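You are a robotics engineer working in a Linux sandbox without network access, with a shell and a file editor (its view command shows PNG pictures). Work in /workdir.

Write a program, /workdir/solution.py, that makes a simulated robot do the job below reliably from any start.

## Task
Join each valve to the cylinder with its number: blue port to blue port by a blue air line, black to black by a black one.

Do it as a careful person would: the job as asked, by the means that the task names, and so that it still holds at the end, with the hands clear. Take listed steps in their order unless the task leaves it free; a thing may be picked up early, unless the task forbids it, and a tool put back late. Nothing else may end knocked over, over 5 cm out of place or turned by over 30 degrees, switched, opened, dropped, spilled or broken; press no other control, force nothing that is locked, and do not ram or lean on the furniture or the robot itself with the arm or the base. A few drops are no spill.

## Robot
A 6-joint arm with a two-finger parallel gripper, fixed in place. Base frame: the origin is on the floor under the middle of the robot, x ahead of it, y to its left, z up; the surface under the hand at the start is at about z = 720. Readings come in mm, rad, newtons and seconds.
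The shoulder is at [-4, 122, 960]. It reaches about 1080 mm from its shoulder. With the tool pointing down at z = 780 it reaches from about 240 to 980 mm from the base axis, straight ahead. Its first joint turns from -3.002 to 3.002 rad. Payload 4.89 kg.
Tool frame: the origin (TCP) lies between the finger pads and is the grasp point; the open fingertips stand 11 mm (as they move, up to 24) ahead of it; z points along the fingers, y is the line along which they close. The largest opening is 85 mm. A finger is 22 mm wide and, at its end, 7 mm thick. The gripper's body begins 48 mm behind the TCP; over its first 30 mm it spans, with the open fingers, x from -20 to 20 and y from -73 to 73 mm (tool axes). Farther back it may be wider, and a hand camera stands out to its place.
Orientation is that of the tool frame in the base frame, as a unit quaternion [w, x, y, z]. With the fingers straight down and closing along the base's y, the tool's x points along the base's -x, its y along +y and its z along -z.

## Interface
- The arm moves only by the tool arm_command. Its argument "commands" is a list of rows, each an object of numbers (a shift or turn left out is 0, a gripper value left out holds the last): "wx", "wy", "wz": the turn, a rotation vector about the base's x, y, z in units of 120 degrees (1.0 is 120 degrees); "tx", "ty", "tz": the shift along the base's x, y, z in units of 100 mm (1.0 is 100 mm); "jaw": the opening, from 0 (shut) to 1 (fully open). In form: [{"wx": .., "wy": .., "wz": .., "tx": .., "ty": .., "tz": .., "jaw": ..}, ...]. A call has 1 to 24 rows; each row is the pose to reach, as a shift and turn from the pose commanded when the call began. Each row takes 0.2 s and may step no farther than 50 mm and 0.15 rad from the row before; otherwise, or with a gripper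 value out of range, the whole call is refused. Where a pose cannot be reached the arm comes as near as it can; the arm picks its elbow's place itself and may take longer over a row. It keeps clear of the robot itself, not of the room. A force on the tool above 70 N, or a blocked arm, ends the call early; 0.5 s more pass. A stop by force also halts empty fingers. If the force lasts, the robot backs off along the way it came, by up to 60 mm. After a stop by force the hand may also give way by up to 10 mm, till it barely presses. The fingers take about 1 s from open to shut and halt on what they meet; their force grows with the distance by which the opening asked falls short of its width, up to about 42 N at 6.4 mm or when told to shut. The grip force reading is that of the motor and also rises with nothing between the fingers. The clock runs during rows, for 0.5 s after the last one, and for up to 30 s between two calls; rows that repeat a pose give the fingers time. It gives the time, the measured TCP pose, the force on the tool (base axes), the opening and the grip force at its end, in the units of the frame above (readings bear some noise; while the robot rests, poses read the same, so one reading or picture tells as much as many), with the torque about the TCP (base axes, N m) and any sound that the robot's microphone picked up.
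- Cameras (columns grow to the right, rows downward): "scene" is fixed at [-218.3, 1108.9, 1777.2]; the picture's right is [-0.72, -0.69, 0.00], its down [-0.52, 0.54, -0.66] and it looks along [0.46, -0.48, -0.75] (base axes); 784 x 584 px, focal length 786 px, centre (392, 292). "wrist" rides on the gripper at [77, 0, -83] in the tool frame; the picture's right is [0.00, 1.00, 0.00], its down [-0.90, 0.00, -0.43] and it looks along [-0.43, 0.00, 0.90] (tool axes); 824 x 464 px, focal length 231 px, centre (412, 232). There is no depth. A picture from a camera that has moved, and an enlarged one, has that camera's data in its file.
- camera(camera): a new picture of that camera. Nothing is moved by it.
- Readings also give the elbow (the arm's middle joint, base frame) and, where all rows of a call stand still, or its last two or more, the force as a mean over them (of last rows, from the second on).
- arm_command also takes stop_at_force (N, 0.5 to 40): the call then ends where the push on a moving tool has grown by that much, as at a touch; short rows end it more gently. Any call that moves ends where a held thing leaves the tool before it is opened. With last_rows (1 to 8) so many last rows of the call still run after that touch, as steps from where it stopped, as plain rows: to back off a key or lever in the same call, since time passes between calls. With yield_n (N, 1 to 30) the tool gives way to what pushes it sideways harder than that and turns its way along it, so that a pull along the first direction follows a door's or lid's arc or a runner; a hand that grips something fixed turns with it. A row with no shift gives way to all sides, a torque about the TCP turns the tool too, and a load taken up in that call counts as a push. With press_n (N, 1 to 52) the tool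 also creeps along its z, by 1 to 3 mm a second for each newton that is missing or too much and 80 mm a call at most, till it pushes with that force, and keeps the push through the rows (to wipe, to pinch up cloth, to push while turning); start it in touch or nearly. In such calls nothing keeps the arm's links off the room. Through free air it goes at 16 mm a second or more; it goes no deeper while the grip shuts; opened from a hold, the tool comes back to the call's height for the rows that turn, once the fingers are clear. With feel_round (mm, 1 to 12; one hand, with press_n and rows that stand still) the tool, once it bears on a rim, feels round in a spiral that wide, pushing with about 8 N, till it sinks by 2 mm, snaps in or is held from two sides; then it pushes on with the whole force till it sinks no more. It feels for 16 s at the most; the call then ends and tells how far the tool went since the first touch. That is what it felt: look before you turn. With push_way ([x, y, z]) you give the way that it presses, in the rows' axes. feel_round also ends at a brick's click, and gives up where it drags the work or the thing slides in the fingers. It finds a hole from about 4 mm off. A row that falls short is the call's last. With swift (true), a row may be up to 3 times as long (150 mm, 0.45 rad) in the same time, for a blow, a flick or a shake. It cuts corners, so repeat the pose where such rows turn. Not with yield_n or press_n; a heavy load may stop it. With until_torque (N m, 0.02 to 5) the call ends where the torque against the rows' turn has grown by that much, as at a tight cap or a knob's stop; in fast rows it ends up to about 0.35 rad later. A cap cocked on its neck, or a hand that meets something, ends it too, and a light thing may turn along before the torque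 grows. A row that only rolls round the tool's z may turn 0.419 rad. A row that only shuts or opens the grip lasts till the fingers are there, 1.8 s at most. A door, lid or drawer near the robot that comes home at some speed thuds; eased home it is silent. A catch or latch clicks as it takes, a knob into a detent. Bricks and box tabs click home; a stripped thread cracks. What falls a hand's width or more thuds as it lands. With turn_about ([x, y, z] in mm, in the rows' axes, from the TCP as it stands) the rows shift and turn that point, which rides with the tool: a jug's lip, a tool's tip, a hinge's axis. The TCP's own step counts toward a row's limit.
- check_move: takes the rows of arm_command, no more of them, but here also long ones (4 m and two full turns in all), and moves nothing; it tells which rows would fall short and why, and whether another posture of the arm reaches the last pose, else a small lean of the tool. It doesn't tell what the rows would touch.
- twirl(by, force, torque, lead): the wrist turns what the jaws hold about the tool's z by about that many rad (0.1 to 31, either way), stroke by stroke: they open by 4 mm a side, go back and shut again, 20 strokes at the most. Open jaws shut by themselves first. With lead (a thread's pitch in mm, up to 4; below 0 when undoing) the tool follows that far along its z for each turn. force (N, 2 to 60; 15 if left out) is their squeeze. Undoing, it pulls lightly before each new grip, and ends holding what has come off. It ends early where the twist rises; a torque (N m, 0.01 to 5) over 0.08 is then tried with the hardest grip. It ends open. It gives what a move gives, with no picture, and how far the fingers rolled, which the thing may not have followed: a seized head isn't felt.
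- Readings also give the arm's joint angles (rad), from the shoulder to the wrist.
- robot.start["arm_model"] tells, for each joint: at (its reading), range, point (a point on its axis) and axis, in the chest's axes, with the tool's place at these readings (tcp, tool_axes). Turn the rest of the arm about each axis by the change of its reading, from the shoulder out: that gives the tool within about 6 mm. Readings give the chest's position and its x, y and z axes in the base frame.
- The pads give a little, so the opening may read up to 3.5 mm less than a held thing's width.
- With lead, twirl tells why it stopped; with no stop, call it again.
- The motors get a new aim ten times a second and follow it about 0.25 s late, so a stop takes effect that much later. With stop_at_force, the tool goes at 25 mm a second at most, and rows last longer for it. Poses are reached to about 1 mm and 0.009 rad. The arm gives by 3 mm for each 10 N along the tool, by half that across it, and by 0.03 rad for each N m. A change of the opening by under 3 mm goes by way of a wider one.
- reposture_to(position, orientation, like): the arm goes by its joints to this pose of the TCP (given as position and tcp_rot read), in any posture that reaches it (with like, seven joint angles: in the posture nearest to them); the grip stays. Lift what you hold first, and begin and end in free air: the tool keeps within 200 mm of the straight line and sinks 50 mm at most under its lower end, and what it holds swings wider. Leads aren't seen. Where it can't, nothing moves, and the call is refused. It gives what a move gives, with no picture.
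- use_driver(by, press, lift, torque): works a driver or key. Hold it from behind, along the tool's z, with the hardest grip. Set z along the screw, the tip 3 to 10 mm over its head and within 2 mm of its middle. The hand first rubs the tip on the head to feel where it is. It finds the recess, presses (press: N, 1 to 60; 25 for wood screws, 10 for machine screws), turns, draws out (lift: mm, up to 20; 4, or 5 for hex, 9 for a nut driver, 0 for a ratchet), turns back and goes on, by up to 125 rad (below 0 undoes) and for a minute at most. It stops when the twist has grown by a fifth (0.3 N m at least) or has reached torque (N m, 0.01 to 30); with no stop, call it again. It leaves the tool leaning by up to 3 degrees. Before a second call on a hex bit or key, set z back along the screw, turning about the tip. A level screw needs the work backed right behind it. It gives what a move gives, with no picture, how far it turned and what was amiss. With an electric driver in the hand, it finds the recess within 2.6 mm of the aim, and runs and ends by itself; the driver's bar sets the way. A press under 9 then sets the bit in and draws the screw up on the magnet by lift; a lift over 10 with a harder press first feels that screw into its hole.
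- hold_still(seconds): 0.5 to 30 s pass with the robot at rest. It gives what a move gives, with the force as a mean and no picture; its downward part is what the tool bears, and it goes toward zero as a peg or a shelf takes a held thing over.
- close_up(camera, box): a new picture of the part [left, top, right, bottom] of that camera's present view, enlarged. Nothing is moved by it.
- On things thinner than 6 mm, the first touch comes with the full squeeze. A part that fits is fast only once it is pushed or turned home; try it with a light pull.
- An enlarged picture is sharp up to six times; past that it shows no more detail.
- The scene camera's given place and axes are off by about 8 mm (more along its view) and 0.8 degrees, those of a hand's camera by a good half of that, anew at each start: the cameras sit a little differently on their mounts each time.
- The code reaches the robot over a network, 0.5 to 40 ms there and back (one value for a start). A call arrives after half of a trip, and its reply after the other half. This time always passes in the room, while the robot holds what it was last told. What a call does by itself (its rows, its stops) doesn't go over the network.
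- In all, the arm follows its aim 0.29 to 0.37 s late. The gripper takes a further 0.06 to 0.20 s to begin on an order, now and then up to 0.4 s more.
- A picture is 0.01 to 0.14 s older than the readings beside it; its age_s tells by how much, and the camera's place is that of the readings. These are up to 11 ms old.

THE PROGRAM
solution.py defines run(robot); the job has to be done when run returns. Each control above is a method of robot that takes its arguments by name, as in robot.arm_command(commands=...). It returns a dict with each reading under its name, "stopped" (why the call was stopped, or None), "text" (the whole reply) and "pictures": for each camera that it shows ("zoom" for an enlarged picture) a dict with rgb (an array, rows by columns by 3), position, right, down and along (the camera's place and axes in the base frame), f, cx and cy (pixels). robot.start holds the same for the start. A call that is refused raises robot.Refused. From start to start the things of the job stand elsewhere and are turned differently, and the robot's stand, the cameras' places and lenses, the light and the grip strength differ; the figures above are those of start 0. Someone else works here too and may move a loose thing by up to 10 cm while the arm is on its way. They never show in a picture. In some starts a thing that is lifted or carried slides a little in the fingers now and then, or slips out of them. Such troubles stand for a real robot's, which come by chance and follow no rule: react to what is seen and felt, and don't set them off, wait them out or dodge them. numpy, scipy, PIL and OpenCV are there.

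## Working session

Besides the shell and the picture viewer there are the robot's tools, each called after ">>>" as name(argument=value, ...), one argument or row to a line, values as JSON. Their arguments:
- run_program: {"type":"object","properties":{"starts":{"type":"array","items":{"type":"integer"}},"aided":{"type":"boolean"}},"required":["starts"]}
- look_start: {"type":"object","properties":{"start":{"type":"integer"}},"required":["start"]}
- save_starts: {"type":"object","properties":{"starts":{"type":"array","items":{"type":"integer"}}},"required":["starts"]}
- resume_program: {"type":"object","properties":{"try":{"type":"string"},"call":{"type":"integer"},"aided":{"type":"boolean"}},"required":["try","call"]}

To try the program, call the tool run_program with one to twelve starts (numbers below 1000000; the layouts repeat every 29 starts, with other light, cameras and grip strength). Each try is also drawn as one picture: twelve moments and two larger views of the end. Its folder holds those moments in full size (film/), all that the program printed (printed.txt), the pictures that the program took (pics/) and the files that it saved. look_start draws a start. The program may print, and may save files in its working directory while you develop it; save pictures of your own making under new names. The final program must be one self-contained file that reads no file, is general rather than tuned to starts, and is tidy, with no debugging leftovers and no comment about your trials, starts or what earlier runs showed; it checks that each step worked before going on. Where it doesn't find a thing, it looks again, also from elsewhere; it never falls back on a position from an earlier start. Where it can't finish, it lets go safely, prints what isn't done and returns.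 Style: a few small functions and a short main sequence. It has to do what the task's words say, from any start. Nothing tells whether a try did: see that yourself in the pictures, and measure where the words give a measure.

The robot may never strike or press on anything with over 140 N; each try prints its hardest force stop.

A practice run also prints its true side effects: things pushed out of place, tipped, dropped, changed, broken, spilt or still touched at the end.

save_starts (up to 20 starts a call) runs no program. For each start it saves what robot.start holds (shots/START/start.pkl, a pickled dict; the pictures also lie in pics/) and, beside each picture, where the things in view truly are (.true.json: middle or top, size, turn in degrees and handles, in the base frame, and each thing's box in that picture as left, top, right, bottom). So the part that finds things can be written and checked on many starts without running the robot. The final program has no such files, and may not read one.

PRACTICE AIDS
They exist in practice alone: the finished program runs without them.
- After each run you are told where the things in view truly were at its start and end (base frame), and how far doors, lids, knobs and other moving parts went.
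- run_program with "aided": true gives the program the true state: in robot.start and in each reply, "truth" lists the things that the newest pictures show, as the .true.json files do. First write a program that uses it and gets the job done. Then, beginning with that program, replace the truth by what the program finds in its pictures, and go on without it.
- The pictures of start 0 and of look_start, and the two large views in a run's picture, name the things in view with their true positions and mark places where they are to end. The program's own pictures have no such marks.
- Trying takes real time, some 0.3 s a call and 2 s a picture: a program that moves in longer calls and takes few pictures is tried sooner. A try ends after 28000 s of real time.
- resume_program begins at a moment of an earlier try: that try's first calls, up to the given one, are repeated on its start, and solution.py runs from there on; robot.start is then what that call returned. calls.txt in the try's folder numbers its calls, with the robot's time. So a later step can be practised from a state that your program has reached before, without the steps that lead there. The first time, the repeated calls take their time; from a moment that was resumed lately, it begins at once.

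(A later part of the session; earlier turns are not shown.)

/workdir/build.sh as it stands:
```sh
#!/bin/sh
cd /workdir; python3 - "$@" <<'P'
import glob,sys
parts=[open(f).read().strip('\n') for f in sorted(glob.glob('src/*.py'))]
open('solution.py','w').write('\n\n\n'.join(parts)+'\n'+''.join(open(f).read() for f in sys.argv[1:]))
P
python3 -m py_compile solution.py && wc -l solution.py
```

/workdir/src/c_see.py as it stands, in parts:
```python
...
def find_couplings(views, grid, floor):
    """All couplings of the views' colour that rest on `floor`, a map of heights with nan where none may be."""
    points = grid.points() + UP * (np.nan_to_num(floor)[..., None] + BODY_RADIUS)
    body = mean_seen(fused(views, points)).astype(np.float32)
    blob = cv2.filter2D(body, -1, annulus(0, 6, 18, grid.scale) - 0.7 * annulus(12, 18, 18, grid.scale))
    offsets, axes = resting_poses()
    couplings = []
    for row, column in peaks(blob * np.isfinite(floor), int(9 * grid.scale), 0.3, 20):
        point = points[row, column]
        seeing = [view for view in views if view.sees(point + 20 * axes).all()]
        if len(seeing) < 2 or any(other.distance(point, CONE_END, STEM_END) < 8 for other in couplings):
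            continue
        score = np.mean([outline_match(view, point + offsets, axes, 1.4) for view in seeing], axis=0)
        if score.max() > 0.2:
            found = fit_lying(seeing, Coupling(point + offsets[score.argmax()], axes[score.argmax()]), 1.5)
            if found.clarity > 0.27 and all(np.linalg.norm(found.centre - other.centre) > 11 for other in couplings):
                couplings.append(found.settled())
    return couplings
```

```bash
cd /workdir && cat src/d_hose.py src/e_pile.py
```

```text
# ---------------------------------------------------------------- hoses

HOSE_LENGTH, HOSE_STEP = 398.0, 5.0
HOSE_TURNS = np.array(list(itertools.product([0, 0.06, -0.06, 0.15, -0.15, 0.28, -0.28, 0.44, -0.44],
                                             [0, 0.09, -0.09, 0.24, -0.24])))


@dataclass
class Line:
    ends: tuple             # two couplings; the second is None where the hose was lost from sight
    hose: np.ndarray        # points along its middle, from the first end to the second
    score: float
    lead: float = 0.0


def hose_match(views, points, ways):
    """How well the views show a hose through these points in these directions, up to 1."""
    total, count = np.zeros(len(points)), np.zeros(len(points))
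    for view in views:
        seen = view.sees(points)
        if seen.any():
            side = unit(np.cross(ways[seen], view.camera.position - points[seen]))
            share, relief = view.sample(points[seen] + np.multiply.outer([-3.6, -0.9, 0.9, 3.6], side), view.relief).T
            edges = np.tanh(relief[:, 1:3].min(axis=1, keepdims=True) - relief[:, [0, 3]])
            total[seen] += (0.6 * edges.max(axis=1) + 0.4 * edges.min(axis=1)) * share[:, 1:3].mean(axis=1)
            count += seen
    return total / (count + 0.3)


def best_per_cell(keys, most):
    """Indices of the first `most` rows of each kind."""
    codes = np.floor(keys).astype(np.int64) @ 1021 ** np.arange(keys.shape[1])
    order = np.argsort(codes, kind="stable")
    rank = np.arange(len(order)) - np.searchsorted(codes[order], codes[order])
    return np.sort(order[rank < most])


def follow_hose(views, start):
    """A beam search along the hose to past its middle. For each step: points, directions, scores, forerunners."""
    points, ways, scores, recent = start.at([CONE_END]), -start.axis[None], np.zeros(1), np.ones(1)
    steps = [(points, ways, scores, [0])]
    for length in np.arange(0, 0.68 * HOSE_LENGTH, HOSE_STEP):
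        side = unit(np.cross(ways, UP + 0.01 * X))
        turned = unit(ways[:, None] + HOSE_TURNS @ np.stack([side, np.cross(side, ways)], axis=1)).reshape(-1, 3)
        before = np.repeat(np.arange(len(points)), len(HOSE_TURNS))
        reached = points[before] + HOSE_STEP * turned
        match = hose_match(views, reached - turned, turned)
        stiffness = 1.2 if length == 0 or abs(length - HOSE_LENGTH / 2) < 40 else 5.0
        bending = np.tile(stiffness * (HOSE_TURNS ** 2).sum(axis=1), len(points))
        total = scores[before] + match - bending - 0.004 * np.clip(np.abs(reached[:, 2] - TABLE - HOSE_RADIUS), 0, 12)
        lately = 0.7 * recent[before] + 0.3 * match
        keep = np.argsort(-total)
        keep = keep[lately[keep] > 0.12]
        keep = keep[best_per_cell(np.column_stack([reached[keep] / 1.5, turned[keep] / 0.2]), 1)]
        keep = keep[best_per_cell(np.column_stack([reached[keep] / 8, turned[keep] / 0.5]), 3)]
        keep = keep[np.argsort(-lately[keep] - 0.04 * total[keep])[:130]]
        if not len(keep):
            break
        points, ways, scores, recent = reached[keep], turned[keep], total[keep], lately[keep]
        steps.append((points, ways, scores, before[keep]))
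    return steps


def course(steps, count, index):
    """The points that led to this one, back to the coupling."""
    for points, _, _, before in steps[count::-1]:
        yield points[index]
        index = before[index]


def line_between(ends, searches):
    """The best hose of the right length in which the searches from two couplings meet, or None."""
    tips = []
    for steps in searches:
        rows = [np.column_stack([*step[:3], np.full(len(step[0]), count), np.arange(len(step[0]))])
                for count, step in enumerate(steps) if count * HOSE_STEP > 0.28 * HOSE_LENGTH]
        tips.append(np.concatenate([np.zeros((0, 9)), *rows]))
    close = cKDTree(tips[0][:, :3]).sparse_distance_matrix(cKDTree(tips[1][:, :3]), 3.0, output_type="ndarray")
    one, other = tips[0][close["i"]], tips[1][close["j"]]
    gap, way = other[:, :3] - one[:, :3], one[:, 3:6]
    ahead, counts = (gap * way).sum(axis=1), one[:, 7] + other[:, 7]
    excess = counts * HOSE_STEP + ahead - HOSE_LENGTH
    kink = ((way + other[:, 3:6]) ** 2).sum(axis=1)
    worth = (one[:, 6] + other[:, 6] - 5 * kink - (close["v"] ** 2 - ahead ** 2) / 3 - (excess / 6) ** 2) / counts
    if not (worth > 0.2).any():
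        return None
    halves = [list(course(steps, *tip[worth.argmax(), 7:].astype(int))) for steps, tip in zip(searches, (one, other))]
    return Line(ends, np.array(halves[0][::-1] + halves[1][1:]), worth.max())


def pairings(indices, options):
    """All ways to pair off these indices by the options, leaving any of them out."""
    if not indices:
        yield []
        return
    first, rest = indices[0], indices[1:]
    yield from pairings(rest, options)
    for other in rest:
        if (first, other) in options:
            for pairs in pairings([index for index in rest if index != other], options):
                yield [(first, other), *pairs]


def crossings(line, other):
    """How far the line lies above the other one, at each place where they cross."""
    distance, nearest = cKDTree(other.hose[:, :2]).query(line.hose[:, :2])
    places, count = ndimage.label(distance < 3.5)
    return [np.mean((line.hose[:, 2] - other.hose[nearest, 2])[places == place + 1]) for place in range(count)]


def loose_line(end, steps):
    """The hose behind a coupling for as far as it is plain to see, or None if it has none."""
    count = np.argmax([scores.max() - 0.35 * count for count, (_, _, scores, _) in enumerate(steps)])
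    scores = steps[count][2]
    return Line((end, None), np.array(list(course(steps, count, scores.argmax()))[::-1]), scores.max() / count) if count > 10 else None


def find_lines(views, couplings):
    """The lines that these couplings belong to; a whole line gets its lead over the best pairing without it."""
    searches = [follow_hose(views, coupling) for coupling in couplings]
    options = {(i, k): line_between((couplings[i], couplings[k]), (searches[i], searches[k]))
               for i, k in itertools.combinations(range(len(couplings)), 2)}
    options = {pair: line for pair, line in options.items() if line is not None and line.score > 0.3}
    shared = {(one, other): np.mean(cKDTree(options[one].hose).query(options[other].hose)[0] < 3)
              for one, other in itertools.combinations(options, 2)}

    def worth(pairs):
        return sum(options[pair].score - 0.2 for pair in pairs) - 0.6 * sum(map(shared.get, itertools.combinations(pairs, 2)))

    ranked = sorted(pairings(list(range(len(couplings))), options), key=worth, reverse=True)
    best = ranked[0]
    lines = [replace(options[pair], lead=worth(best) - worth(next(pairs for pairs in ranked if pair not in pairs))) for pair in best]
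    single = [loose_line(couplings[i], searches[i]) for i in range(len(couplings)) if not any(i in pair for pair in best)]
    return lines + [line for line in single if line is not None]
# ---------------------------------------------------------------- the pile of lines

TALL = 58.0     # the height taken for anything on the table that is neither a line nor a block

# Where the camera aims (towards the robot, away from the blocks) and the hand's tilt in degrees.
PILE_VIEWS = [(150, 170, -8), (0, 190, -16), (-150, 170, -8), (-150, 370, 16), (0, 340, 22), (150, 370, 16)]
CLEAR_VIEW = [206, 24, 618, 256]    # the part of the hand camera's picture above the fingers


@dataclass
class Pile:
    """The loose lines of one colour and what lies around them."""
    lines: list
    grid: Grid
    fixed: np.ndarray       # the height over the table of all that must not be touched
    hoses: np.ndarray       # where hoses lie on the table
    room: np.ndarray        # how far it is to the table's edge or to a fixed thing

    @property
    def couplings(self):
        return [end for line in self.lines for end in line.ends if end is not None]

    def burden(self, line):
        """At how many places this line may lie under another one."""
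        return sum(height < 1.0 for other in self.lines if other is not line for height in crossings(line, other))


def map_table(views, grid, bench):
    """An empty pile with its maps. The grid's rows run towards the robot."""
    points = grid.points()
    bare = np.zeros(grid.shape, bool)
    for view in views:
        red, green, blue, _ = np.moveaxis(cv2.GaussianBlur(view.sample(points, view.layers), (0, 0), 1.2), 2, 0)
        bare |= view.sees(points) & (np.abs(blue - red) < 0.07) & (np.abs(green - red) < 0.05) & (np.abs(green) < 0.45)
    disc = lambda radius: (annulus(0, radius, radius, grid.scale) > 0).astype(np.uint8)
    bare = cv2.morphologyEx(bare.astype(np.uint8), cv2.MORPH_OPEN, disc(3))
    tall = cv2.morphologyEx(1 - bare, cv2.MORPH_OPEN, disc(14)) > 0
    edge = np.nonzero(bare.mean(axis=1) > 0.3)[0].max() - 3
    tall[edge:] = True
    room = ndimage.distance_transform_edt(~tall) / grid.scale
    tall[edge:] = False
    fixed = np.zeros(grid.shape)
    fixed[tall] = np.minimum(TALL, bench.relief(points[tall]))
    for key in bench.plugged:
        fixed[np.linalg.norm((points - bench.ports[key])[..., :2], axis=2) < 10] = bench.ports[key][2] + SEAT - CONE_END - TABLE
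    return Pile([], grid, fixed, mean_seen(fused(views, points + UP * HOSE_RADIUS)) > 0.6, room)


def photograph_pile(arm, bench, outward):
    pictures = []
    for across, out, tilt in PILE_VIEWS:
        target = at_height(bench.centre + across * bench.across + out * outward, TABLE)
        arm.move(arm.viewpoint(target, 390, bearing(-outward), tilt * DEG), jaw=JAW_SPAN, settle=0)
        pictures.append(arm.zoom(CLEAR_VIEW))
    return pictures


def photograph_around(arm, target, yaws, tilt):
    pictures = []
    for yaw in yaws:
        arm.move(arm.viewpoint(target, 380, yaw, tilt), jaw=JAW_SPAN, settle=0)
        pictures.append(arm.zoom(CLEAR_VIEW))
    return pictures


def read_pile(views, bench, outward, anchors=()):
    """The lines on one side of the blocks; `anchors` are plugged couplings whose hoses may lead there."""
    grid = Grid.around(at_height(bench.centre + 290 * outward, TABLE), bench.along, bench.across, (640, 700), 1.0)
    pile = map_table(views, grid, bench)
    couplings = find_couplings(views, grid, np.where(ndimage.minimum_filter(pile.fixed, 15) > 0, np.nan, 0.0))
    lines = find_lines(views, couplings[:10] + list(anchors))
    return replace(pile, lines=[line for line in lines if all(line.ends[0] is not anchor for anchor in anchors)])
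```

```bash
cd /workdir && cat src/f_plan.py src/g_act.py
```

```text
# ---------------------------------------------------------------- where the hand fits

PAD_HALF_WIDTH, PAD_END = 11.0, 23.4
OPENING = 24.0
FLAT = 32 * DEG     # the least angle between fingers and coupling at which the hand clears the table


@functools.cache
def hand_points(opening):
    """Points all over the hand, in the tool's axes; the gap between the pads counts as part of it."""
    half = opening / 2
    boxes = [(-PAD_HALF_WIDTH, PAD_HALF_WIDTH, half + 7, -14, PAD_END, 2), (-9, 9, half + 13.5, -16, 16, 3),
             (-13, 13, half + 28, -40, -18, 5), (-20, 20, 55, -60, -40, 7), (-20, 20, 68, -85, -60, 7),
             (-37, 37, 42, -240, -88, 10), (-53, -31, 17, -121, -85, 6), (37, 97, 14, -117, -85, 6)]
    span = lambda low, high, step: np.linspace(low, high, int((high - low) / step) + 2)
    points = []
    for low, high, width, back, front, step in boxes:
        block = np.stack(np.meshgrid(span(low, high, step), span(-width, width, step), span(back, front, step)), axis=-1)
        skin = np.ones(block.shape[:3], bool)
        skin[1:-1, 1:-1, 1:-1] = False
        points.append(block[skin])
    return np.concatenate(points)


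@functools.cache
def in_fingers(slant):
    """Where a lying coupling comes to sit in the tool's axes, if the fingers meet its axis at this angle."""
    forward, up = np.array([np.sin(slant), 0, np.cos(slant)]), np.array([np.cos(slant), 0, -np.sin(slant)])
    pad = np.mgrid[-PAD_HALF_WIDTH:PAD_HALF_WIDTH:89j, 0:1, 0:PAD_END:95j].reshape(3, -1).T
    chord = pad[np.abs(pad @ up - (pad @ up).min() - 5.2) < 0.2]
    return Coupling(chord.mean(axis=0) + 2 * forward, forward)


def slant_of(held):
    return np.arctan2(held.axis[0], held.axis[2])


def holding(held, coupling, yaw):
    """The pose, with about this yaw, that brings a held coupling to the place of another one."""
    rough = attitude(yaw, np.arccos(-coupling.axis[2]) - slant_of(held))
    now = rough @ held.axis
    turn = np.cross(now, coupling.axis) / np.sinc(np.arccos(np.clip(now @ coupling.axis, -1, 1)) / np.pi)
    return Pose.placing(held.centre, coupling.centre, Rotation.from_rotvec(turn).as_matrix() @ rough)


@dataclass
class Grip:
    """A way to take a lying coupling. With a skew, the fingers turn it as they shut."""
    coupling: Coupling
    slant: float = FLAT
    skew: float = 0.0
    cost: float = 0.0
    direct: bool = True     # whether it can go into its port as it is taken

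    @property
    def opening(self):
        return round(OPENING + 25 * abs(self.skew))

    @property
    def pose(self):
        yaw, rise = bearing(self.coupling.axis) + self.skew, self.coupling.axis[2]
        turned = Coupling(self.coupling.centre, heading(yaw) * np.sqrt(1 - rise ** 2) + rise * UP)
        return holding(in_fingers(self.slant), turned, yaw)


def clutter(arm, pile, grip, own):
    """A cost for what the hand meets when it comes down for this grip; `own` is the coupling to be taken."""
    pose = grip.pose
    if not all(arm.kinematics.reaches(pose.shifted(UP * lift)) for lift in (0, 45)):
        return np.inf
    points = pose.world(hand_points(grip.opening))
    points = points[points[:, 2] < TABLE + 90]
    height, fixed = points[:, 2] - TABLE, pile.grid.read(pile.fixed, points, 0)
    if height.min() < 0 or (height < fixed + 4)[fixed > 0].any():
        return np.inf
    cost = 0.0
    for other in pile.couplings:
        if other is not own:
            level = np.column_stack([points[:, :2], np.maximum(points[:, 2], other.centre[2])])
            room = min(other.distance(level, -8, 8).min() - BODY_RADIUS, other.distance(level, CONE_END, STEM_END - 2).min() - 4)
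            cost += max(0.0, 1.5 - room) ** 2 / 2
    lowest = points[(height < 2 * HOSE_RADIUS + 1) & (grip.coupling.distance(points, -60, STEM_END) > BODY_RADIUS + 3)]
    return cost + 12 * pile.grid.read(pile.hoses, lowest, 0).sum() / max(len(lowest), 20)


def best_grip(arm, bench, pile, coupling, key, trailing):
    """The cheapest way to take this coupling to a port, or None."""
    options = []
    for slant, skew in itertools.product([32, 40, 48, 62, 76, 90, 105, 120], [0, 15, -15, 35, -35]):
        grip = Grip(coupling, slant * DEG, skew * DEG)
        cost = clutter(arm, pile, grip, coupling) + abs(skew) / 12 + (abs(skew) > 20) * 4
        options.append(replace(grip, cost=cost + 6 + abs(slant - 76) / 60, direct=False))
        if slant < 50 and abs(skew) < 20:
            options.append(replace(grip, cost=cost + (slant - 32) / 16))
    for grip in sorted(options, key=lambda grip: grip.cost):
        if grip.cost < np.inf and (not grip.direct or plug_pose(arm, bench, in_fingers(grip.slant), key, 0.0, trailing)):
            return grip
    return None


def staging_place(arm, pile, coupling, held, tether):
    """A free place near by, where a held coupling can be laid down and taken again with the hand low."""
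    places = pile.grid.points()[::15, ::15][pile.room[::15, ::15] > 40] + UP * BODY_RADIUS
    turns = np.arange(-120, 121, 20) * DEG
    yaws = bearing(coupling.axis) + turns
    costs = np.linalg.norm(places - coupling.centre, axis=1)[:, None] / 50 + np.abs(turns) / 0.7
    if tether is not None:
        costs += np.maximum(0, np.linalg.norm(places[:, None] - 60 * heading(yaws) - tether, axis=2) - 250) / 10
    for index in np.argsort(costs, axis=None)[:2500]:
        place = Coupling(places[index // len(yaws)], heading(yaws[index % len(yaws)]))
        if pile.grid.read(pile.hoses, place.at(np.arange(-30.0, 28, 2)), 0).any():
            continue
        if all(clutter(arm, pile, Grip(place, slant), coupling) < 0.5 for slant in (FLAT, slant_of(held))):
            return place
    raise Trouble("there is no free place to take the coupling anew")


def landing_place(pile, port):
    """Open table near the port, for the end that hangs from a lifted line."""
    free = np.minimum(ndimage.distance_transform_edt(~pile.hoses) / pile.grid.scale, 60)
    points = pile.grid.points()
    worth = free + 2 * np.minimum(pile.room, 95) - 0.3 * np.linalg.norm(points - port, axis=2)
    return points[np.unravel_index(worth.argmax(), worth.shape)]


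def seated(port):
    return Coupling(port + SEAT * UP, -UP)


def arch(one, other):
    """Roughly where the hose runs between two plugged ports."""
    angle = np.linspace(0, np.pi, 30)[:, None]
    rise = np.sqrt(HOSE_LENGTH ** 2 - np.sum((one - other) ** 2)) * 0.4
    return one + (other - one) * (1 - np.cos(angle)) / 2 + UP * (SEAT - CONE_END + rise * np.sin(angle))


def plug_pose(arm, bench, held, key, yaw, trailing):
    """The best pose that seats the held coupling in a port, or None.

    `yaw` is the hand's yaw at which the hose isn't twisted, `trailing` a point that the hose runs to.
    """
    port, others = bench.ports[key], bench.plugged - {key, bench.mate(key)}
    hoses = np.reshape([arch(bench.ports[other], bench.ports[bench.mate(other)]) for other in others if other[0] == 0], (-1, 3))
    hand = hand_points(OPENING)
    best = np.inf, None
    for lean in np.arange(0, 360, 10) * DEG:
        pose = holding(held, seated(port), lean)
        points = pose.world(hand[hand[:, 2] < -15])
        if not all(arm.kinematics.reaches(pose.shifted(UP * lift)) for lift in (-6, 50)) or (points[:, 2] < bench.roof(points) + 6).any():
            continue
        if any(seated(bench.ports[other]).distance(points, CONE_END, 0).min() < BODY_RADIUS + 4 for other in bench.plugged - {key}):
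            continue
        cost = 0.6 * abs(arm.kinematics.angles(pose)[0] - yaw) + 3 * max(0.0, heading(lean) @ unit((trailing - port) * [1, 1, 0]) + 0.1)
        if len(hoses):
            distance, nearest = cKDTree(points[:, :2]).query(hoses[:, :2], k=12)
            under = np.where(distance < 8, points[nearest, 2], np.inf).min(axis=1)
            cost += np.clip((hoses[:, 2] - under) / 30, 0, 1) @ np.exp((port[2] + 40 - hoses[:, 2]) / 60)
            cost += 4 * np.exp(-(np.linalg.norm((hoses - pose.world(CAMERA_IN_TOOL))[:, :2], axis=1).min() / 40) ** 2)
        best = min(best, (cost, pose), key=lambda option: option[0])
    return best[1]
# ---------------------------------------------------------------- handling

OVER_ALL = TABLE + 280      # the hand passes over the plugged hoses at this height
CARRY = TABLE + 180         # a coupling is carried at this height
DANGLE = TABLE + 450        # held at this height, a line hangs free


def close_view(arm, guess, colour):
    return prepared([arm.look_at(guess.at(np.array([CONE_END, STEM_END])), 14)], COLOURS[colour], arm.table)


def holds_coupling(arm):
    return 11.5 < arm.opening < 15.0


def carry(arm, *goals, **options):
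    """Move with a coupling in the fingers; False if a force stopped the move."""
    arrived = arm.move(*goals, **options)
    if arm.opening < 9:
        raise Trouble("the coupling slipped out of the fingers")
    return arrived


def withdraw(arm):
    """Open the fingers and take the hand up, without tugging at a hose."""
    arm.set_jaw(OPENING + 2)
    start = arm.pose
    back = start.shifted(-60 * start.axes[:, 2])
    ok = arm.move(back, Pose(at_height(back.position, max(OVER_ALL - 40, back.position[2])), back.axes), step=10, settle=0, stop_at_force=3.0)
    log('retreat', ok, arm.force, arm.pose.position[2])
    rise(arm)


def rise(arm):
    pose = arm.pose
    if pose.position[2] < OVER_ALL - 5:
        arm.move(Pose(at_height(pose.position, OVER_ALL), pose.axes), settle=0)


def check_hold(arm, held, colour):
    """Where the coupling sits in the fingers now."""
    pose = arm.pose
    guess = Coupling(pose.world(held.centre), pose.axes @ held.axis)
    square, closing = np.cross(guess.axis, pose.axes[:, 1]), pose.axes[:, 1]
    found = fit_coupling(close_view(arm, guess, colour), guess, [3 * guess.axis, 2 * square, 0.5 * closing],
                         [0.12 * square, 0.02 * closing], np.geomspace(1.2, 0.3, 10))
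    new = Coupling(pose.local(found.centre), found.axis @ pose.axes, found.clarity)
    log('hold', found.clarity, new.centre - held.centre, slant_of(new) / DEG, new.axis[1] / DEG)
    return new


def shut_on(arm, coupling):
    """Shut the fingers on a coupling; where it then sits in them."""
    arm.set_jaw(0)
    log('grip', arm.opening, arm.force)
    if arm.opening < 11.5:
        raise Trouble("the fingers missed the coupling")
    return Coupling(arm.pose.local(coupling.centre) * [1, 0, 1], unit((coupling.axis @ arm.pose.axes) * [1, 0, 1]))


def take(arm, grip, colour):
    """Grip a coupling that lies on the table, after a last look at it."""
    arm.move(grip.pose.shifted(UP * 220), grip.pose.shifted(UP * 42), jaw=grip.opening + 8)
    found = fit_lying(close_view(arm, grip.coupling, colour), grip.coupling, 3.0)
    log('hover', found.clarity, np.linalg.norm(found.centre - grip.coupling.centre))
    if found.clarity < 0.36:
        raise Trouble("the coupling is no longer where it lay")
    grip = replace(grip, coupling=found)
    arm.move(grip.pose.shifted(UP * 22), jaw=grip.opening, settle=0)
    arm.move(grip.pose, step=4, stop_at_force=6.0)
    return shut_on(arm, found)


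def take_anew(arm, held, place, colour):
    """Lay the held coupling down and grip it again with the hand low over its hose."""
    pose = holding(held, place, bearing(place.axis))
    carry(arm, arm.pose.shifted(UP * 30), pose.shifted(UP * 30), step=15)
    if not holds_coupling(arm):
        carry(arm, pose.shifted(UP * 3), step=5, stop_at_force=4.0)
        raise Trouble("the coupling is held askew")
    held = check_hold(arm, held, colour)
    carry(arm, holding(held, place, bearing(place.axis)).shifted(UP * 0.5), step=5, stop_at_force=4.0)
    arm.set_jaw(18)
    slants = np.linspace(slant_of(held), FLAT, 6)
    arm.move(*[Grip(place, slant).pose.shifted(UP) for slant in slants], step=8)
    found = fit_lying(close_view(arm, place, colour), place, 2.0)
    log('caged', found.clarity, found.centre - place.centre)
    if found.clarity < 0.3:
        raise Trouble("the coupling did not stay where it was laid")
    arm.move(Grip(found).pose, step=4, stop_at_force=6.0)
    return shut_on(arm, found)


def pull_free(arm, held, landing):
    """Lift the line until it hangs free, and let its other end down on open table."""
    start = arm.pose
    level = unit(start.axes @ held.axis * [1, 1, 0])
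    over = Coupling(landing + 30 * level, level)
    at = lambda height: holding(held, replace(over, centre=at_height(over.centre, height)), start.angles()[0])
    carry(arm, Pose(at_height(start.position, CARRY + 60), start.axes), at(DANGLE), step=10, settle=5, stop_at_force=7.0)
    carry(arm, at(CARRY), step=15, settle=0)


def push_home(arm, held, port):
    """Feel the coupling into the port below it; whether it snapped in at its full depth."""
    arm.command([{}] * 4, press_n=20, feel_round=3, push_way=[0, 0, -1])
    gap = arm.pose.world(held.centre) - seated(port).centre
    log('pressed', gap, arm.reading.get('heard'), arm.reading['stopped'][17:50], arm.force)
    return "snap" in arm.reading["text"] and gap[2] < 2.5


def plug(arm, bench, held, key, trailing):
    """Carry the held coupling to its port, push it home and let go."""
    port = bench.ports[key]
    pose = plug_pose(arm, bench, held, key, arm.kinematics.angles(arm.pose)[0], trailing)
    if pose is None:
        raise Trouble("the hand does not fit at the port")
    lean, here = pose.angles()[0], arm.pose.world(held.centre)
    log('plug', key, round(wrap(lean - bearing(bench.across)) / DEG))
    turning = at_height(here + unit((port - here) * [1, 1, 0]) * 30, max(here[2], CARRY - 30))
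    carry(arm, arm.pose.shifted(UP * 40), Pose.placing(held.centre, turning, pose.axes), step=25, settle=0)
    ok = carry(arm, Pose.placing(held.centre, at_height(port, CARRY), pose.axes), pose.shifted(UP * 32), step=10, stop_at_force=5.0)
    log('carried', ok, arm.force)
    for _ in range(3):
        held = check_hold(arm, held, key[1])
        pose = holding(held, seated(port), lean)
        carry(arm, pose.shifted(UP * 17), step=8)
        if push_home(arm, held, port):
            bench.plugged.add(key)
            return withdraw(arm)
        carry(arm, pose.shifted(UP * 32), step=8)
    raise Trouble("the coupling does not go into its port")


def grip_plugged(arm, bench, key, coupling, trailing):
    """Grip a coupling that stands in its port."""
    pose = plug_pose(arm, bench, in_fingers(FLAT), key, bearing(bench.across), trailing)
    if pose is None:
        raise Trouble("the hand does not fit at the port")
    pose = pose.shifted(coupling.centre - seated(bench.ports[key]).centre)
    back = pose.shifted(-60 * pose.axes[:, 2])
    above = Pose(at_height(back.position, OVER_ALL), back.axes)
    arm.move(above, jaw=OPENING + 4, settle=0)
    if not arm.move(back, pose, step=10, stop_at_force=8.0):
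        raise Trouble("the hand does not get to the plugged coupling")
    return shut_on(arm, coupling)


def unplug(arm, bench, key, trailing):
    held = grip_plugged(arm, bench, key, seated(bench.ports[key]), trailing)
    bench.plugged.discard(key)
    carry(arm, arm.pose.shifted(UP * 30), step=4, stop_at_force=25.0)
    return held
```

```bash
cd /workdir && cat src/h_main.py dev/hooks.py dev/off.py dev/t1.py dev/mont.py
```

```text
# ---------------------------------------------------------------- the job

class Job:
    """Plugs the lines in, one end after the other."""

    def __init__(self, arm, bench):
        self.arm, self.bench = arm, bench
        self.pile = None        # the last survey, for as long as it should hold
        scene = Picture.of(arm.robot.start["pictures"]["scene"])
        areas = [Grid.around(at_height(bench.centre + side * 330 * bench.along, TABLE), bench.along, bench.across,
                             (340, 440), 1.0).points() for side in (1, -1)]
        blue = [np.mean((scene.sample(area, blueness(scene.rgb)) > 0.5) & scene.sees(area)) for area in areas]
        self.outward = np.outer([1, -1] if blue[0] > blue[1] else [-1, 1], bench.along)

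    def order(self):
        """The valves' ports: the inner colour first, and first the lines whose cylinders are far from their pile."""
        keys = [(0, colour, place) for colour in (1, 0) for place in range(4)]
        return sorted(keys, key=lambda key: (-key[1], self.bench.ports[self.bench.mate(key)] @ self.outward[key[1]]))

    def survey(self, colour):
        views = prepared(photograph_pile(self.arm, self.bench, self.outward[colour]), COLOURS[colour], self.arm.table)
        return views, read_pile(views, self.bench, self.outward[colour])

    def pick(self, pile, grip, colour, tether=None):
        held = take(self.arm, grip, colour)
        if grip.direct and holds_coupling(self.arm):
            return held
        return take_anew(self.arm, held, staging_place(self.arm, pile, grip.coupling, held, tether), colour)

    def first_end(self, key):
        """Plug any line of the port's colour into this port."""
        arm, bench, colour, port = self.arm, self.bench, key[1], self.bench.ports[key]
        pile, self.pile = self.pile or self.survey(colour)[1], None
        options = []
        for line in pile.lines:
            for end, other in (line.ends, line.ends[::-1]):
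                grip = end and best_grip(arm, bench, pile, end, key, (other or end).centre)
                if grip:
                    drag = 4 if other is None else np.linalg.norm(other.centre - port) / 100 + (other.centre - end.centre) @ bench.across / 40
                    options.append((grip.cost + 8 * min(pile.burden(line), 2) + drag, grip, line))
        log('first', [round(float(o[0]), 1) for o in options])
        if not options:
            raise Trouble(f"no {COLOURS[colour]} line can be taken")
        _, grip, line = min(options, key=lambda option: option[0])
        log('take', round(grip.slant / DEG), round(grip.skew / DEG), grip.direct, grip.cost, pile.burden(line))
        held = self.pick(pile, grip, colour)
        if pile.burden(line) or line.ends[1] is None:
            pull_free(arm, held, landing_place(pile, port))
        plug(arm, bench, held, key, port + 200 * self.outward[colour])

    def loose_end(self, key):
        """The pile, and in it the line that is plugged into this port, or None."""
        arm, bench, colour = self.arm, self.bench, key[1]
        views, pile = self.survey(colour)
        untouched = sum(not {(0, colour, place), bench.mate((0, colour, place))} & bench.plugged for place in range(4))
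        single = [line for line in pile.lines if line.ends[1] is None]
        if len(single) == 1 and sum(line.lead > 0.06 for line in pile.lines) == untouched == len(pile.lines) - 1:
            return pile, single[0]
        anchor = seated(bench.ports[key])
        target = anchor.centre + 70 * self.outward[colour] + 30 * UP
        pictures = photograph_around(arm, target, bearing(bench.across) + np.array([-90, -30, 30, 90]) * DEG, 12 * DEG)
        pile = read_pile(views + prepared(pictures, COLOURS[colour], arm.table), bench, self.outward[colour], [anchor])
        return pile, next((line for line in pile.lines if line.ends[1] is anchor and line.lead > 0.04), None)

    def second_end(self, key):
        """Plug in the line that comes from this port's mate. If its end can't be had, lay the line out anew."""
        arm, bench, colour, mate = self.arm, self.bench, key[1], self.bench.mate(key)
        self.pile = None
        pile, line = self.loose_end(mate)
        buried = line and any(height < -1.5 for other in pile.lines if other is not line for height in crossings(line, other))
        grip = line and not buried and best_grip(arm, bench, pile, line.ends[0], key, bench.ports[mate])
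        log('second', bool(line), buried, grip and (round(grip.slant / DEG), round(grip.skew / DEG), grip.direct, round(float(grip.cost), 1)))
        if grip:
            plug(arm, bench, self.pick(pile, grip, colour, bench.ports[mate]), key, bench.ports[mate])
            rest = [other for other in pile.lines if other is not line]
            self.pile = replace(pile, lines=rest) if rest else None
        else:
            trailing = bench.ports[mate] + 200 * self.outward[colour]
            held = unplug(arm, bench, mate, trailing)
            pull_free(arm, held, landing_place(pile, bench.ports[mate]))
            plug(arm, bench, held, mate, trailing)

    def join(self, valve):
        """Join a valve's port to its cylinder's."""
        keys = [valve, self.bench.mate(valve)]
        for _ in range(7):
            free = [key for key in keys if key not in self.bench.plugged]
            if not free:
                return
            try:
                (self.first_end if len(free) == 2 else self.second_end)(free[0])
            except Trouble as trouble:
                log('TROUBLE', trouble)
                withdraw(self.arm)
        if not set(keys) <= self.bench.plugged:
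            raise Trouble("a line could not be plugged in")


def run(robot):
    arm = Arm(robot)
    job = Job(arm, measure_bench(arm))
    try:
        for valve in job.order():
            job.join(valve)
    except Trouble as trouble:
        print(trouble)
    final_pictures(arm, job.bench)


# ---- development hooks
import pickle, time
np.set_printoptions(precision=1,suppress=True,linewidth=200)
_L=open('log.txt','a'); _S={'n':0}
def log(*a):
    t=_S['arm'].reading.get('time_s',0) if 'arm' in _S else 0
    print(f'{t:.0f}',*[f'{x:.2f}' if isinstance(x,float) else x for x in a],file=_L,flush=True)
    if a[0]=='TROUBLE': print(f'{t:.0f}',a[1])
_init=Arm.__init__
def _i(self,robot): _init(self,robot); _S['arm']=self
Arm.__init__=_i
_mb=measure_bench
def measure_bench(arm):
    b=_mb(arm); pickle.dump((b.ports,b.partner,arm.camera_error,arm.table),open('bench.pkl','wb')); return b
def _dump(pics): return [(cv2.imencode('.png',q.rgb.astype(np.uint8))[1],q.camera.position,q.camera.axes,q.focal,q.centre) for q in pics]
_prep=prepared
def prepared(pictures,colour,*a):
    _S['colour']=colour; return _prep(pictures,colour,*a)
_rp=read_pile
def read_pile(pics,bench,outward,anchors=()):
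    t=time.process_time(); p=_rp(pics,bench,outward,anchors); n=_S['n']; _S['n']+=1
    pickle.dump((_dump(pics),_S['colour'],outward,[a.centre for a in anchors],set(bench.plugged)),open(f'sv{n:02d}.pkl','wb'))
    log(f'survey {n} {time.process_time()-t:.0f}s',_S['colour'],' '.join('('+','.join(f'{c.clarity:.2f}' if c else '-' for c in l.ends)+f' {l.score:.2f}/{l.lead:.2f} b{p.burden(l)})' for l in p.lines))
    g=p.grid; P=g.points()+UP*3
    im=mean_seen(np.array([np.where(q.sees(P)[...,None],q.sample(P),np.nan) for q in pics[:6]]))
    im=np.ascontiguousarray(np.clip(im*1.2,0,255).astype(np.uint8)[...,::-1]); im[p.fixed>0]=im[p.fixed>0]*[.8,.8,1]
    for k,l in enumerate(p.lines): cv2.polylines(im,[np.round(g.cell(l.hose)[::-1].T*16).astype(np.int32)],False,[(0,0,255),(0,200,0),(255,0,255),(0,255,255),(255,255,255)][k%5],1,cv2.LINE_AA,4)
    for c in p.couplings: cv2.circle(im,tuple(int(x) for x in g.cell(c.at(24.))[::-1]),3,(0,0,255),1)
    cv2.imwrite(f'sv{n:02d}.jpg',im); return p
def final_pictures(arm,bench):
    pics=photograph_around(arm,bench.centre+UP*30,bearing(bench.across)+np.array([-120,-70,-25,25,70,120])*DEG,25*DEG)
    pickle.dump((_dump(pics),set(bench.plugged)),open('final.pkl','wb'))
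_cmd=Arm.command
def _c(self,rows,**o):
    r=_cmd(self,rows,**o)
    if not r and 'feel_round' not in o: log('stopped',str(self.reading['stopped'])[:90],self.force,self.pose.position)
    return r
Arm.command=_c
_pl=plug
def plug(arm,bench,*a):
    try: return _pl(arm,bench,*a)
    finally:
        c=Picture.of(arm.robot.start['pictures']['scene']).project(bench.centre+UP*40)
        z=arm.robot.close_up(camera='scene',box=[int(max(0,c[0]-170)),int(max(0,c[1]-127)),int(min(784,c[0]+170)),int(min(584,c[1]+127))])
        _S['k']=_S.get('k',0)+1; log('scene',_S['k']); cv2.imwrite(f'sc{_S["k"]:02d}.jpg',z['pictures']['zoom']['rgb'][...,::-1])
import sys,pickle,json,time,glob; sys.path.insert(0,'/workdir/dev')
exec('\n'.join(open(f).read() for f in sorted(glob.glob('/workdir/src/*.py'))))
from mont import mont
np.set_printoptions(precision=2,suppress=True,linewidth=200)
def log(*a): print(*a)
def undump(L): return [Picture(cv2.imdecode(r,1).astype(np.float32),Pose(p,a),f,c) for r,p,a,f,c in L]
def setup(run):
    s=int(run.rstrip('/').split('start')[-1])%29
    class R: start=pickle.load(open(f'/workdir/shots/{s}/start.pkl','rb'))
    arm=Arm(R); ports,partner,arm.camera_error,arm.table=pickle.load(open(f'{run}/bench.pkl','rb'))
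    return arm,Bench(ports,partner)
def load_survey(run,n):
    arm,bench=setup(run); L,colour,outward,anchors,bench.plugged=pickle.load(open(f'{run}/sv{n:02d}.pkl','rb'))
    return arm,bench,prepared(undump(L),colour,arm.table),outward,[Coupling(a,-UP) for a in anchors]
def zoompic(run,n,arm):
    f=f'{run}/pics/{n:03d}_zoom.json'; d=json.load(open(f)); d['rgb']=cv2.imread(f[:-4]+'png')[...,::-1]; return Picture.of(d).corrected(arm.camera_error)
exec(open('/workdir/dev/off.py').read())
run='/workdir/runs/012_start0'; arm,bench=setup(run); job=Job(arm,bench); print(job.outward,job.order())
for n in (0,1,3):
    L,colour,anchor,bench.plugged=pickle.load(open(f'{run}/sv{n:02d}.pkl','rb'))
    views=prepared(undump(L)[:6],'black',arm.table); t=time.time()
    pile=read_pile(views,bench,job.outward[1]); print(n,time.time()-t,[(l.ends[0].clarity,l.ends[1] and l.ends[1].clarity,round(l.score,2),round(l.lead,2),len(l.hose),pile.burden(l)) for l in pile.lines])
    for c in pile.couplings:
        t=time.time(); g=best_grip(arm,bench,pile,c,(0,1,1),c.centre); print('  ',c.centre,g and (g.slant/DEG,g.skew/DEG,g.direct,g.cost),time.time()-t)
        if g and not g.direct: t=time.time(); print('     stage',staging_place(arm,pile,c,in_fingers(g.slant),anchor),c.axis,time.time()-t)
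    print(landing_place(pile,bench.ports[0,1,1]))
print([in_fingers(s*DEG) for s in (32,48,90,120)])
import sys, numpy as np, cv2, pickle
def load(f):
    if f.endswith('.pkl'): return pickle.load(open(f,'rb'))[0]['rgb'][...,::-1].copy()
    return cv2.imread(f)
def mont(files,out,cols=2,w=824,label=True):
    ims=[]
    for f in files:
        i=load(f) if isinstance(f,str) else f
        i=cv2.resize(i,(w,int(i.shape[0]*w/i.shape[1])),interpolation=cv2.INTER_AREA)
        if label and isinstance(f,str): cv2.putText(i,f.split('/')[-1],(4,14),0,0.45,(0,255,255),1)
        ims.append(i)
    rows=[]
    for k in range(0,len(ims),cols):
        r=ims[k:k+cols]; h=max(i.shape[0] for i in r)
        row=np.zeros((h,w*cols,3),np.uint8)
        for j,i in enumerate(r): row[:i.shape[0],j*w:(j+1)*w]=i
        rows.append(row)
    cv2.imwrite(out,np.vstack(rows))
if __name__=='__main__':
    mont(sys.argv[3:],'/workdir/dev/v.png',int(sys.argv[1]),int(sys.argv[2]))
```

```bash
cd /workdir && sed -i 's/if found.clarity > 0.27 and all/if found.clarity > 0.32 and all/' src/c_see.py && ./build.sh dev/hooks.py && cat runs/012_start0/log.txt | head -60
```

```text
1353 solution.py
42 survey 0 10s black 0.42 0.42 0.41 0.41 0.41 0.41 0.41 0.40 0.27 | 0-5:0.72/0.47 1-4:0.71/0.45 2-7:0.70/0.50 3-6:0.74/0.54
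42 first [12.4, 11.9, 12.7, 14.2, 4.3, 2.6, 1.8, 3.0]
55 hover 0.71422565 0.81
60 grip True 13.70 [0.1 0.1 0.1] [-0.4 -1.  -0.1]
62 plug (1, 1, 0) 0.00 264.99
78 carried True [ 0.4 -0.5 -0.3]
78 hold 0.5423073 [-0.3 -0.9  1.1] 34.96 -0.37
90 pressed [-0.6 -0.9  0.5] snap stopped in row 4: it sank and bears again, or is held from two sides; the commanded pose is now the measured one [-0.2 -1.1  7.4]
102 retreat True [-0.6  1.   0.2] 1009.20
122 survey 1 14s black 0.42 0.40 0.40 0.40 0.39 0.39 0.38 0.30 0.29 0.28 | 0-1:0.73/0.53 2-4:0.70/0.40 3-6:0.70/0.41 5-10:0.64/0.44
122 second 0.44 0.70
141 hover 0.6825773 0.51
147 grip True 13.70 [-0.1 -0.   0.6] [-1.   0.4  0.2]
148 plug (0, 1, 2) 0.03 14.99
166 carried True [-1.6 -0.1  0.2]
166 hold 0.5107169 [ 0.3 -0.6  0.1] 42.59 1.08
173 pressed [0.5 0.4 1. ] snap stopped in row 4: it sank and bears again, or is held from two sides; the commanded pose is now the measured one [0.3 0.8 6.3]
186 retreat True [ 0.  -0.3 -0.5] 1009.60
201 survey 2 8s black 0.42 0.42 0.42 0.42 0.40 0.39 | 0-5:0.72/0.52 1-3:0.71/0.48 2-4:0.73/0.50
201 first [inf, 2.5, 13.4, 15.0, 11.0, 12.5]
212 hover 0.6949521 0.58
218 grip True 13.60 [0.  0.1 0.1] [ 0.6  1.1 -0.2]
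219 plug (1, 1, 1) 0.05 254.99
238 carried True [ 0.9  0.4 -0.3]
238 hold 0.5160063 [-0.3 -0.8  1.8] 37.65 0.81
244 pressed [-0.1 -0.5  0.5] snap stopped in row 4: it sank and bears again, or is held from two sides; the commanded pose is now the measured one [-0.9 -0.   6.7]
256 retreat True [ 0.2 -0.2  0.1] 960.30
277 survey 3 12s black 0.45 0.41 0.40 0.37 0.36 0.30 | 0-6:0.54/0.34 1-2:0.71/0.47 3-4:0.72/0.48
277 second inf None
277 TROUBLE the line's loose end cannot be taken
311 survey 4 12s black 0.45 0.40 0.39 0.36 0.36 0.28 0.27 | 1-2:0.68/0.45 3-4:0.70/0.28
311 TROUBLE the line's loose end was not found
```

View /workdir/start0/pics/000_scene.png

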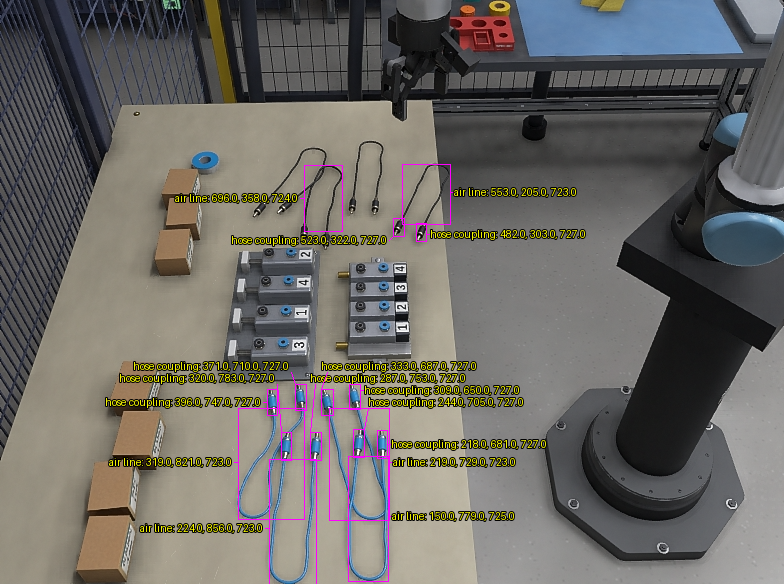

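```bash
cd /workdir && grep -n "clarity > 0.3" solution.py && tail -3 solution.py | cut -c1-120
```

```text
668:            if found.clarity > 0.32 and all(np.linalg.norm(found.centre - other.centre) > 11 for other in couplings):
        c=Picture.of(arm.robot.start['pictures']['scene']).project(bench.centre+UP*40)
        z=arm.robot.close_up(camera='scene',box=[int(max(0,c[0]-170)),int(max(0,c[1]-127)),int(min(784,c[0]+170)),int(mi
        _S['k']=_S.get('k',0)+1; log('scene',_S['k']); cv2.imwrite(f'sc{_S["k"]:02d}.jpg',z['pictures']['zoom']['rgb'][.
```

>>> run_program(
  starts=[0,10,17,21],
)

```text
start 0: the program ran to its end; ended at 1419 s after 583 calls; force stops 0; side effects: none; picture: runs/013_start0/film.png
truly, at the start (base frame, mm): air line middle [224.0, 856.0, 723.0]; hose coupling middle [287.0, 753.0, 727.0], turned 44.0 degrees; hose coupling middle [320.0, 783.0, 727.0], turned -143.0 degrees; air line middle [150.0, 779.0, 725.0]; hose coupling middle [218.0, 681.0, 727.0], turned 41.0 degrees; hose coupling middle [244.0, 705.0, 727.0], turned 25.0 degrees; air line middle [219.0, 729.0, 723.0]; hose coupling middle [309.0, 650.0, 727.0], turned 60.0 degrees; hose coupling middle [333.0, 687.0, 727.0], turned -122.0 degrees; air line middle [319.0, 821.0, 723.0]; hose coupling middle [371.0, 710.0, 727.0], turned 57.0 degrees; hose coupling middle [396.0, 747.0, 727.0], turned -124.0 degrees; air line middle [553.0, 205.0, 723.0]; hose coupling middle [482.0, 303.0, 727.0], turned 25.0 degrees; hose coupling middle [523.0, 322.0, 727.0], turned 25.0 degrees; air line middle [696.0, 358.0, 724.0]
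truly, at the end (base frame, mm): air line middle [481.0, 536.0, 811.0]; hose coupling middle [448.0, 440.0, 774.0], turned -81.0 degrees; hose coupling middle [541.0, 579.0, 780.0], turned -74.0 degrees; air line middle [460.0, 560.0, 814.0]; hose coupling middle [355.0, 533.0, 774.0], turned -122.0 degrees; hose coupling middle [493.0, 627.0, 780.0], turned -146.0 degrees; air line middle [487.0, 568.0, 839.0]; hose coupling middle [445.0, 675.0, 781.0], turned 125.0 degrees; hose coupling middle [417.0, 471.0, 774.0], turned -118.0 degrees; air line middle [493.0, 548.0, 801.0]; hose coupling middle [386.0, 502.0, 774.0], turned -72.0 degrees; hose coupling middle [590.0, 530.0, 780.0], turned 51.0 degrees; air line middle [493.0, 609.0, 785.0]; hose coupling middle [445.0, 499.0, 774.0], turned -57.0 degrees; hose coupling middle [472.0, 702.0, 780.0], turned -18.0 degrees; air line middle [495.0, 562.0, 778.0]
294 the coupling slipped out of the fingers
541 the coupling did not stay where it was laid
1264 the fingers missed the coupling

start 10: the program ran to its end; ended at 903 s after 329 calls; force stops 0; side effects: none; picture: runs/013_start10/film.png
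truly, at the start (base frame, mm): air line middle [178.0, 681.0, 723.0]; hose coupling middle [235.0, 580.0, 727.0], turned 35.0 degrees; hose coupling middle [271.0, 605.0, 727.0], turned -145.0 degrees; air line middle [102.0, 708.0, 723.0]; hose coupling middle [160.0, 602.0, 727.0], turned 41.0 degrees; hose coupling middle [195.0, 630.0, 727.0], turned 42.0 degrees; air line middle [37.0, 661.0, 723.0]; hose coupling middle [90.0, 553.0, 727.0], turned 38.0 degrees; hose coupling middle [126.0, 579.0, 727.0], turned -144.0 degrees; air line middle [207.0, 783.0, 723.0]; hose coupling middle [267.0, 678.0, 727.0], turned 41.0 degrees; hose coupling middle [301.0, 707.0, 727.0], turned -140.0 degrees; air line middle [453.0, 274.0, 723.0]; hose coupling middle [409.0, 368.0, 727.0], turned -145.0 degrees; hose coupling middle [443.0, 397.0, 727.0], turned 41.0 degrees; air line middle [589.0, 258.0, 723.0]
truly, at the end (base frame, mm): air line middle [178.0, 681.0, 723.0]; hose coupling middle [235.0, 580.0, 727.0], turned 35.0 degrees; hose coupling middle [271.0, 605.0, 727.0], turned -146.0 degrees; air line middle [102.0, 708.0, 723.0]; hose coupling middle [160.0, 602.0, 727.0], turned 41.0 degrees; hose coupling middle [195.0, 630.0, 727.0], turned 42.0 degrees; air line middle [37.0, 661.0, 723.0]; hose coupling middle [90.0, 553.0, 727.0], turned 38.0 degrees; hose coupling middle [126.0, 579.0, 727.0], turned -144.0 degrees; air line middle [207.0, 783.0, 723.0]; hose coupling middle [267.0, 678.0, 727.0], turned 41.0 degrees; hose coupling middle [301.0, 707.0, 727.0], turned -140.0 degrees; air line middle [300.0, 561.0, 805.0]; hose coupling middle [339.0, 464.0, 774.0], turned -58.0 degrees; hose coupling middle [367.0, 667.0, 780.0], turned 4.0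 degrees; air line middle [589.0, 258.0, 723.0]
436 the coupling does not go into its port
692 the coupling does not go into its port
a line could not be plugged in

start 17: the program crashed; ended at 172 s after 77 calls; force stops 0; side effects: black hose b is still touched; picture: runs/013_start17/film.png
truly, at the start (base frame, mm): air line middle [229.0, 693.0, 723.0]; hose coupling middle [299.0, 592.0, 727.0], turned 52.0 degrees; hose coupling middle [327.0, 627.0, 727.0], turned -128.0 degrees; air line middle [139.0, 687.0, 723.0]; hose coupling middle [224.0, 603.0, 727.0], turned 53.0 degrees; hose coupling middle [243.0, 627.0, 727.0], turned -128.0 degrees; air line middle [53.0, 623.0, 724.0]; hose coupling middle [141.0, 543.0, 728.0], turned -85.0 degrees; hose coupling middle [160.0, 587.0, 727.0], turned 80.0 degrees; air line middle [272.0, 746.0, 723.0]; hose coupling middle [352.0, 655.0, 727.0], turned 53.0 degrees; hose coupling middle [379.0, 690.0, 727.0], turned -129.0 degrees; air line middle [592.0, 137.0, 724.0]; hose coupling middle [472.0, 153.0, 727.0], turned -111.0 degrees; hose coupling middle [490.0, 207.0, 727.0], turned -113.0 degrees; air line middle [542.0, 206.0, 724.0]
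truly, at the end (base frame, mm): air line middle [229.0, 693.0, 723.0]; hose coupling middle [299.0, 592.0, 727.0], turned 52.0 degrees; hose coupling middle [327.0, 627.0, 727.0], turned -128.0 degrees; air line middle [139.0, 687.0, 723.0]; hose coupling middle [224.0, 603.0, 727.0], turned 53.0 degrees; hose coupling middle [243.0, 627.0, 727.0], turned -128.0 degrees; air line middle [53.0, 623.0, 724.0]; hose coupling middle [141.0, 543.0, 728.0], turned -85.0 degrees; hose coupling middle [160.0, 587.0, 727.0], turned 80.0 degrees; air line middle [272.0, 746.0, 723.0]; hose coupling middle [352.0, 655.0, 727.0], turned 53.0 degrees; hose coupling middle [379.0, 690.0, 727.0], turned -129.0 degrees; air line middle [592.0, 137.0, 724.0]; air line middle [543.0, 206.0, 724.0]; hose coupling middle [478.0, 310.0, 727.0], turned 19.0 degrees; hose coupling middle [520.0, 323.0, 727.0], turned 26.0 degrees
Traceback (most recent call last):
  File "solution.py", line 1303, in run
    job.join(valve)
    ~~~~~~~~^^^^^^^
  File "solution.py", line 1290, in join
    (self.first_end if len(free) == 2 else self.second_end)(free[0])
    ~~~~~~~~~~~~~~~~~~~~~~~~~~~~~~~~~~~~~~~~~~~~~~~~~~~~~~~^^^^^^^^^
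  File "solution.py", line 1273, in second_end
    plug(arm, bench, self.pick(pile, grip, colour, bench.ports[mate]), key, bench.ports[mate])
    ~~~~^^^^^^^^^^^^^^^^^^^^^^^^^^^^^^^^^^^^^^^^^^^^^^^^^^^^^^^^^^^^^^^^^^^^^^^^^^^^^^^^^^^^^^
  File "solution.py", line 1349, in plug
    try: return _pl(arm,bench,*a)
                ~~~^^^^^^^^^^^^^^
  File "solution.py", line 1172, in plug
    if push_home(arm, held, port):
       ~~~~~~~~~^^^^^^^^^^^^^^^^^
  File "solution.py", line 1152, in push_home
    log('pressed', gap, arm.reading.get('heard'), arm.reading['stopped'][17:50], arm.force)
                                                  ~~~~~~~~~~~~~~~~~~~~~~^^^^^^^
TypeError: 'NoneType' object is not subscriptable

start 21: the program crashed; ended at 162 s after 78 calls; force stops 0; side effects: black hose b is still touched; picture: runs/013_start21/film.png
truly, at the start (base frame, mm): air line middle [329.0, 766.0, 723.0]; hose coupling middle [377.0, 655.0, 727.0], turned 35.0 degrees; hose coupling middle [414.0, 680.0, 727.0], turned -147.0 degrees; air line middle [196.0, 568.0, 725.0]; hose coupling middle [293.0, 495.0, 727.0], turned 72.0 degrees; hose coupling middle [308.0, 537.0, 727.0], turned -110.0 degrees; air line middle [185.0, 691.0, 723.0]; hose coupling middle [225.0, 578.0, 727.0], turned 32.0 degrees; hose coupling middle [264.0, 600.0, 727.0], turned -150.0 degrees; air line middle [462.0, 872.0, 723.0]; hose coupling middle [525.0, 770.0, 727.0], turned 42.0 degrees; hose coupling middle [559.0, 799.0, 727.0], turned -139.0 degrees; air line middle [531.0, 212.0, 722.0]; hose coupling middle [484.0, 324.0, 727.0], turned 12.0 degrees; hose coupling middle [528.0, 334.0, 727.0], turned 12.0 degrees; air line middle [756.0, 256.0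, 723.0]
truly, at the end (base frame, mm): air line middle [329.0, 766.0, 723.0]; hose coupling middle [377.0, 655.0, 727.0], turned 35.0 degrees; hose coupling middle [414.0, 680.0, 727.0], turned -147.0 degrees; air line middle [196.0, 568.0, 725.0]; hose coupling middle [293.0, 495.0, 727.0], turned 72.0 degrees; hose coupling middle [308.0, 537.0, 727.0], turned -110.0 degrees; air line middle [185.0, 691.0, 723.0]; hose coupling middle [225.0, 578.0, 727.0], turned 32.0 degrees; hose coupling middle [264.0, 600.0, 727.0], turned -150.0 degrees; air line middle [462.0, 872.0, 723.0]; hose coupling middle [525.0, 770.0, 727.0], turned 42.0 degrees; hose coupling middle [559.0, 799.0, 727.0], turned -139.0 degrees; air line middle [533.0, 545.0, 799.0]; hose coupling middle [481.0, 464.0, 774.0], turned -71.0 degrees; hose coupling middle [472.0, 621.0, 783.0], turned -84.0 degrees; air line middle [756.0, 256.0, 723.0]
Traceback (most recent call last):
  File "solution.py", line 1303, in run
    job.join(valve)
    ~~~~~~~~^^^^^^^
  File "solution.py", line 1290, in join
    (self.first_end if len(free) == 2 else self.second_end)(free[0])
    ~~~~~~~~~~~~~~~~~~~~~~~~~~~~~~~~~~~~~~~~~~~~~~~~~~~~~~~^^^^^^^^^
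  File "solution.py", line 1273, in second_end
    plug(arm, bench, self.pick(pile, grip, colour, bench.ports[mate]), key, bench.ports[mate])
    ~~~~^^^^^^^^^^^^^^^^^^^^^^^^^^^^^^^^^^^^^^^^^^^^^^^^^^^^^^^^^^^^^^^^^^^^^^^^^^^^^^^^^^^^^^
  File "solution.py", line 1349, in plug
    try: return _pl(arm,bench,*a)
                ~~~^^^^^^^^^^^^^^
  File "solution.py", line 1172, in plug
    if push_home(arm, held, port):
       ~~~~~~~~~^^^^^^^^^^^^^^^^^
  File "solution.py", line 1152, in push_home
    log('pressed', gap, arm.reading.get('heard'), arm.reading['stopped'][17:50], arm.force)
                                                  ~~~~~~~~~~~~~~~~~~~~~~^^^^^^^
TypeError: 'NoneType' object is not subscriptable
```

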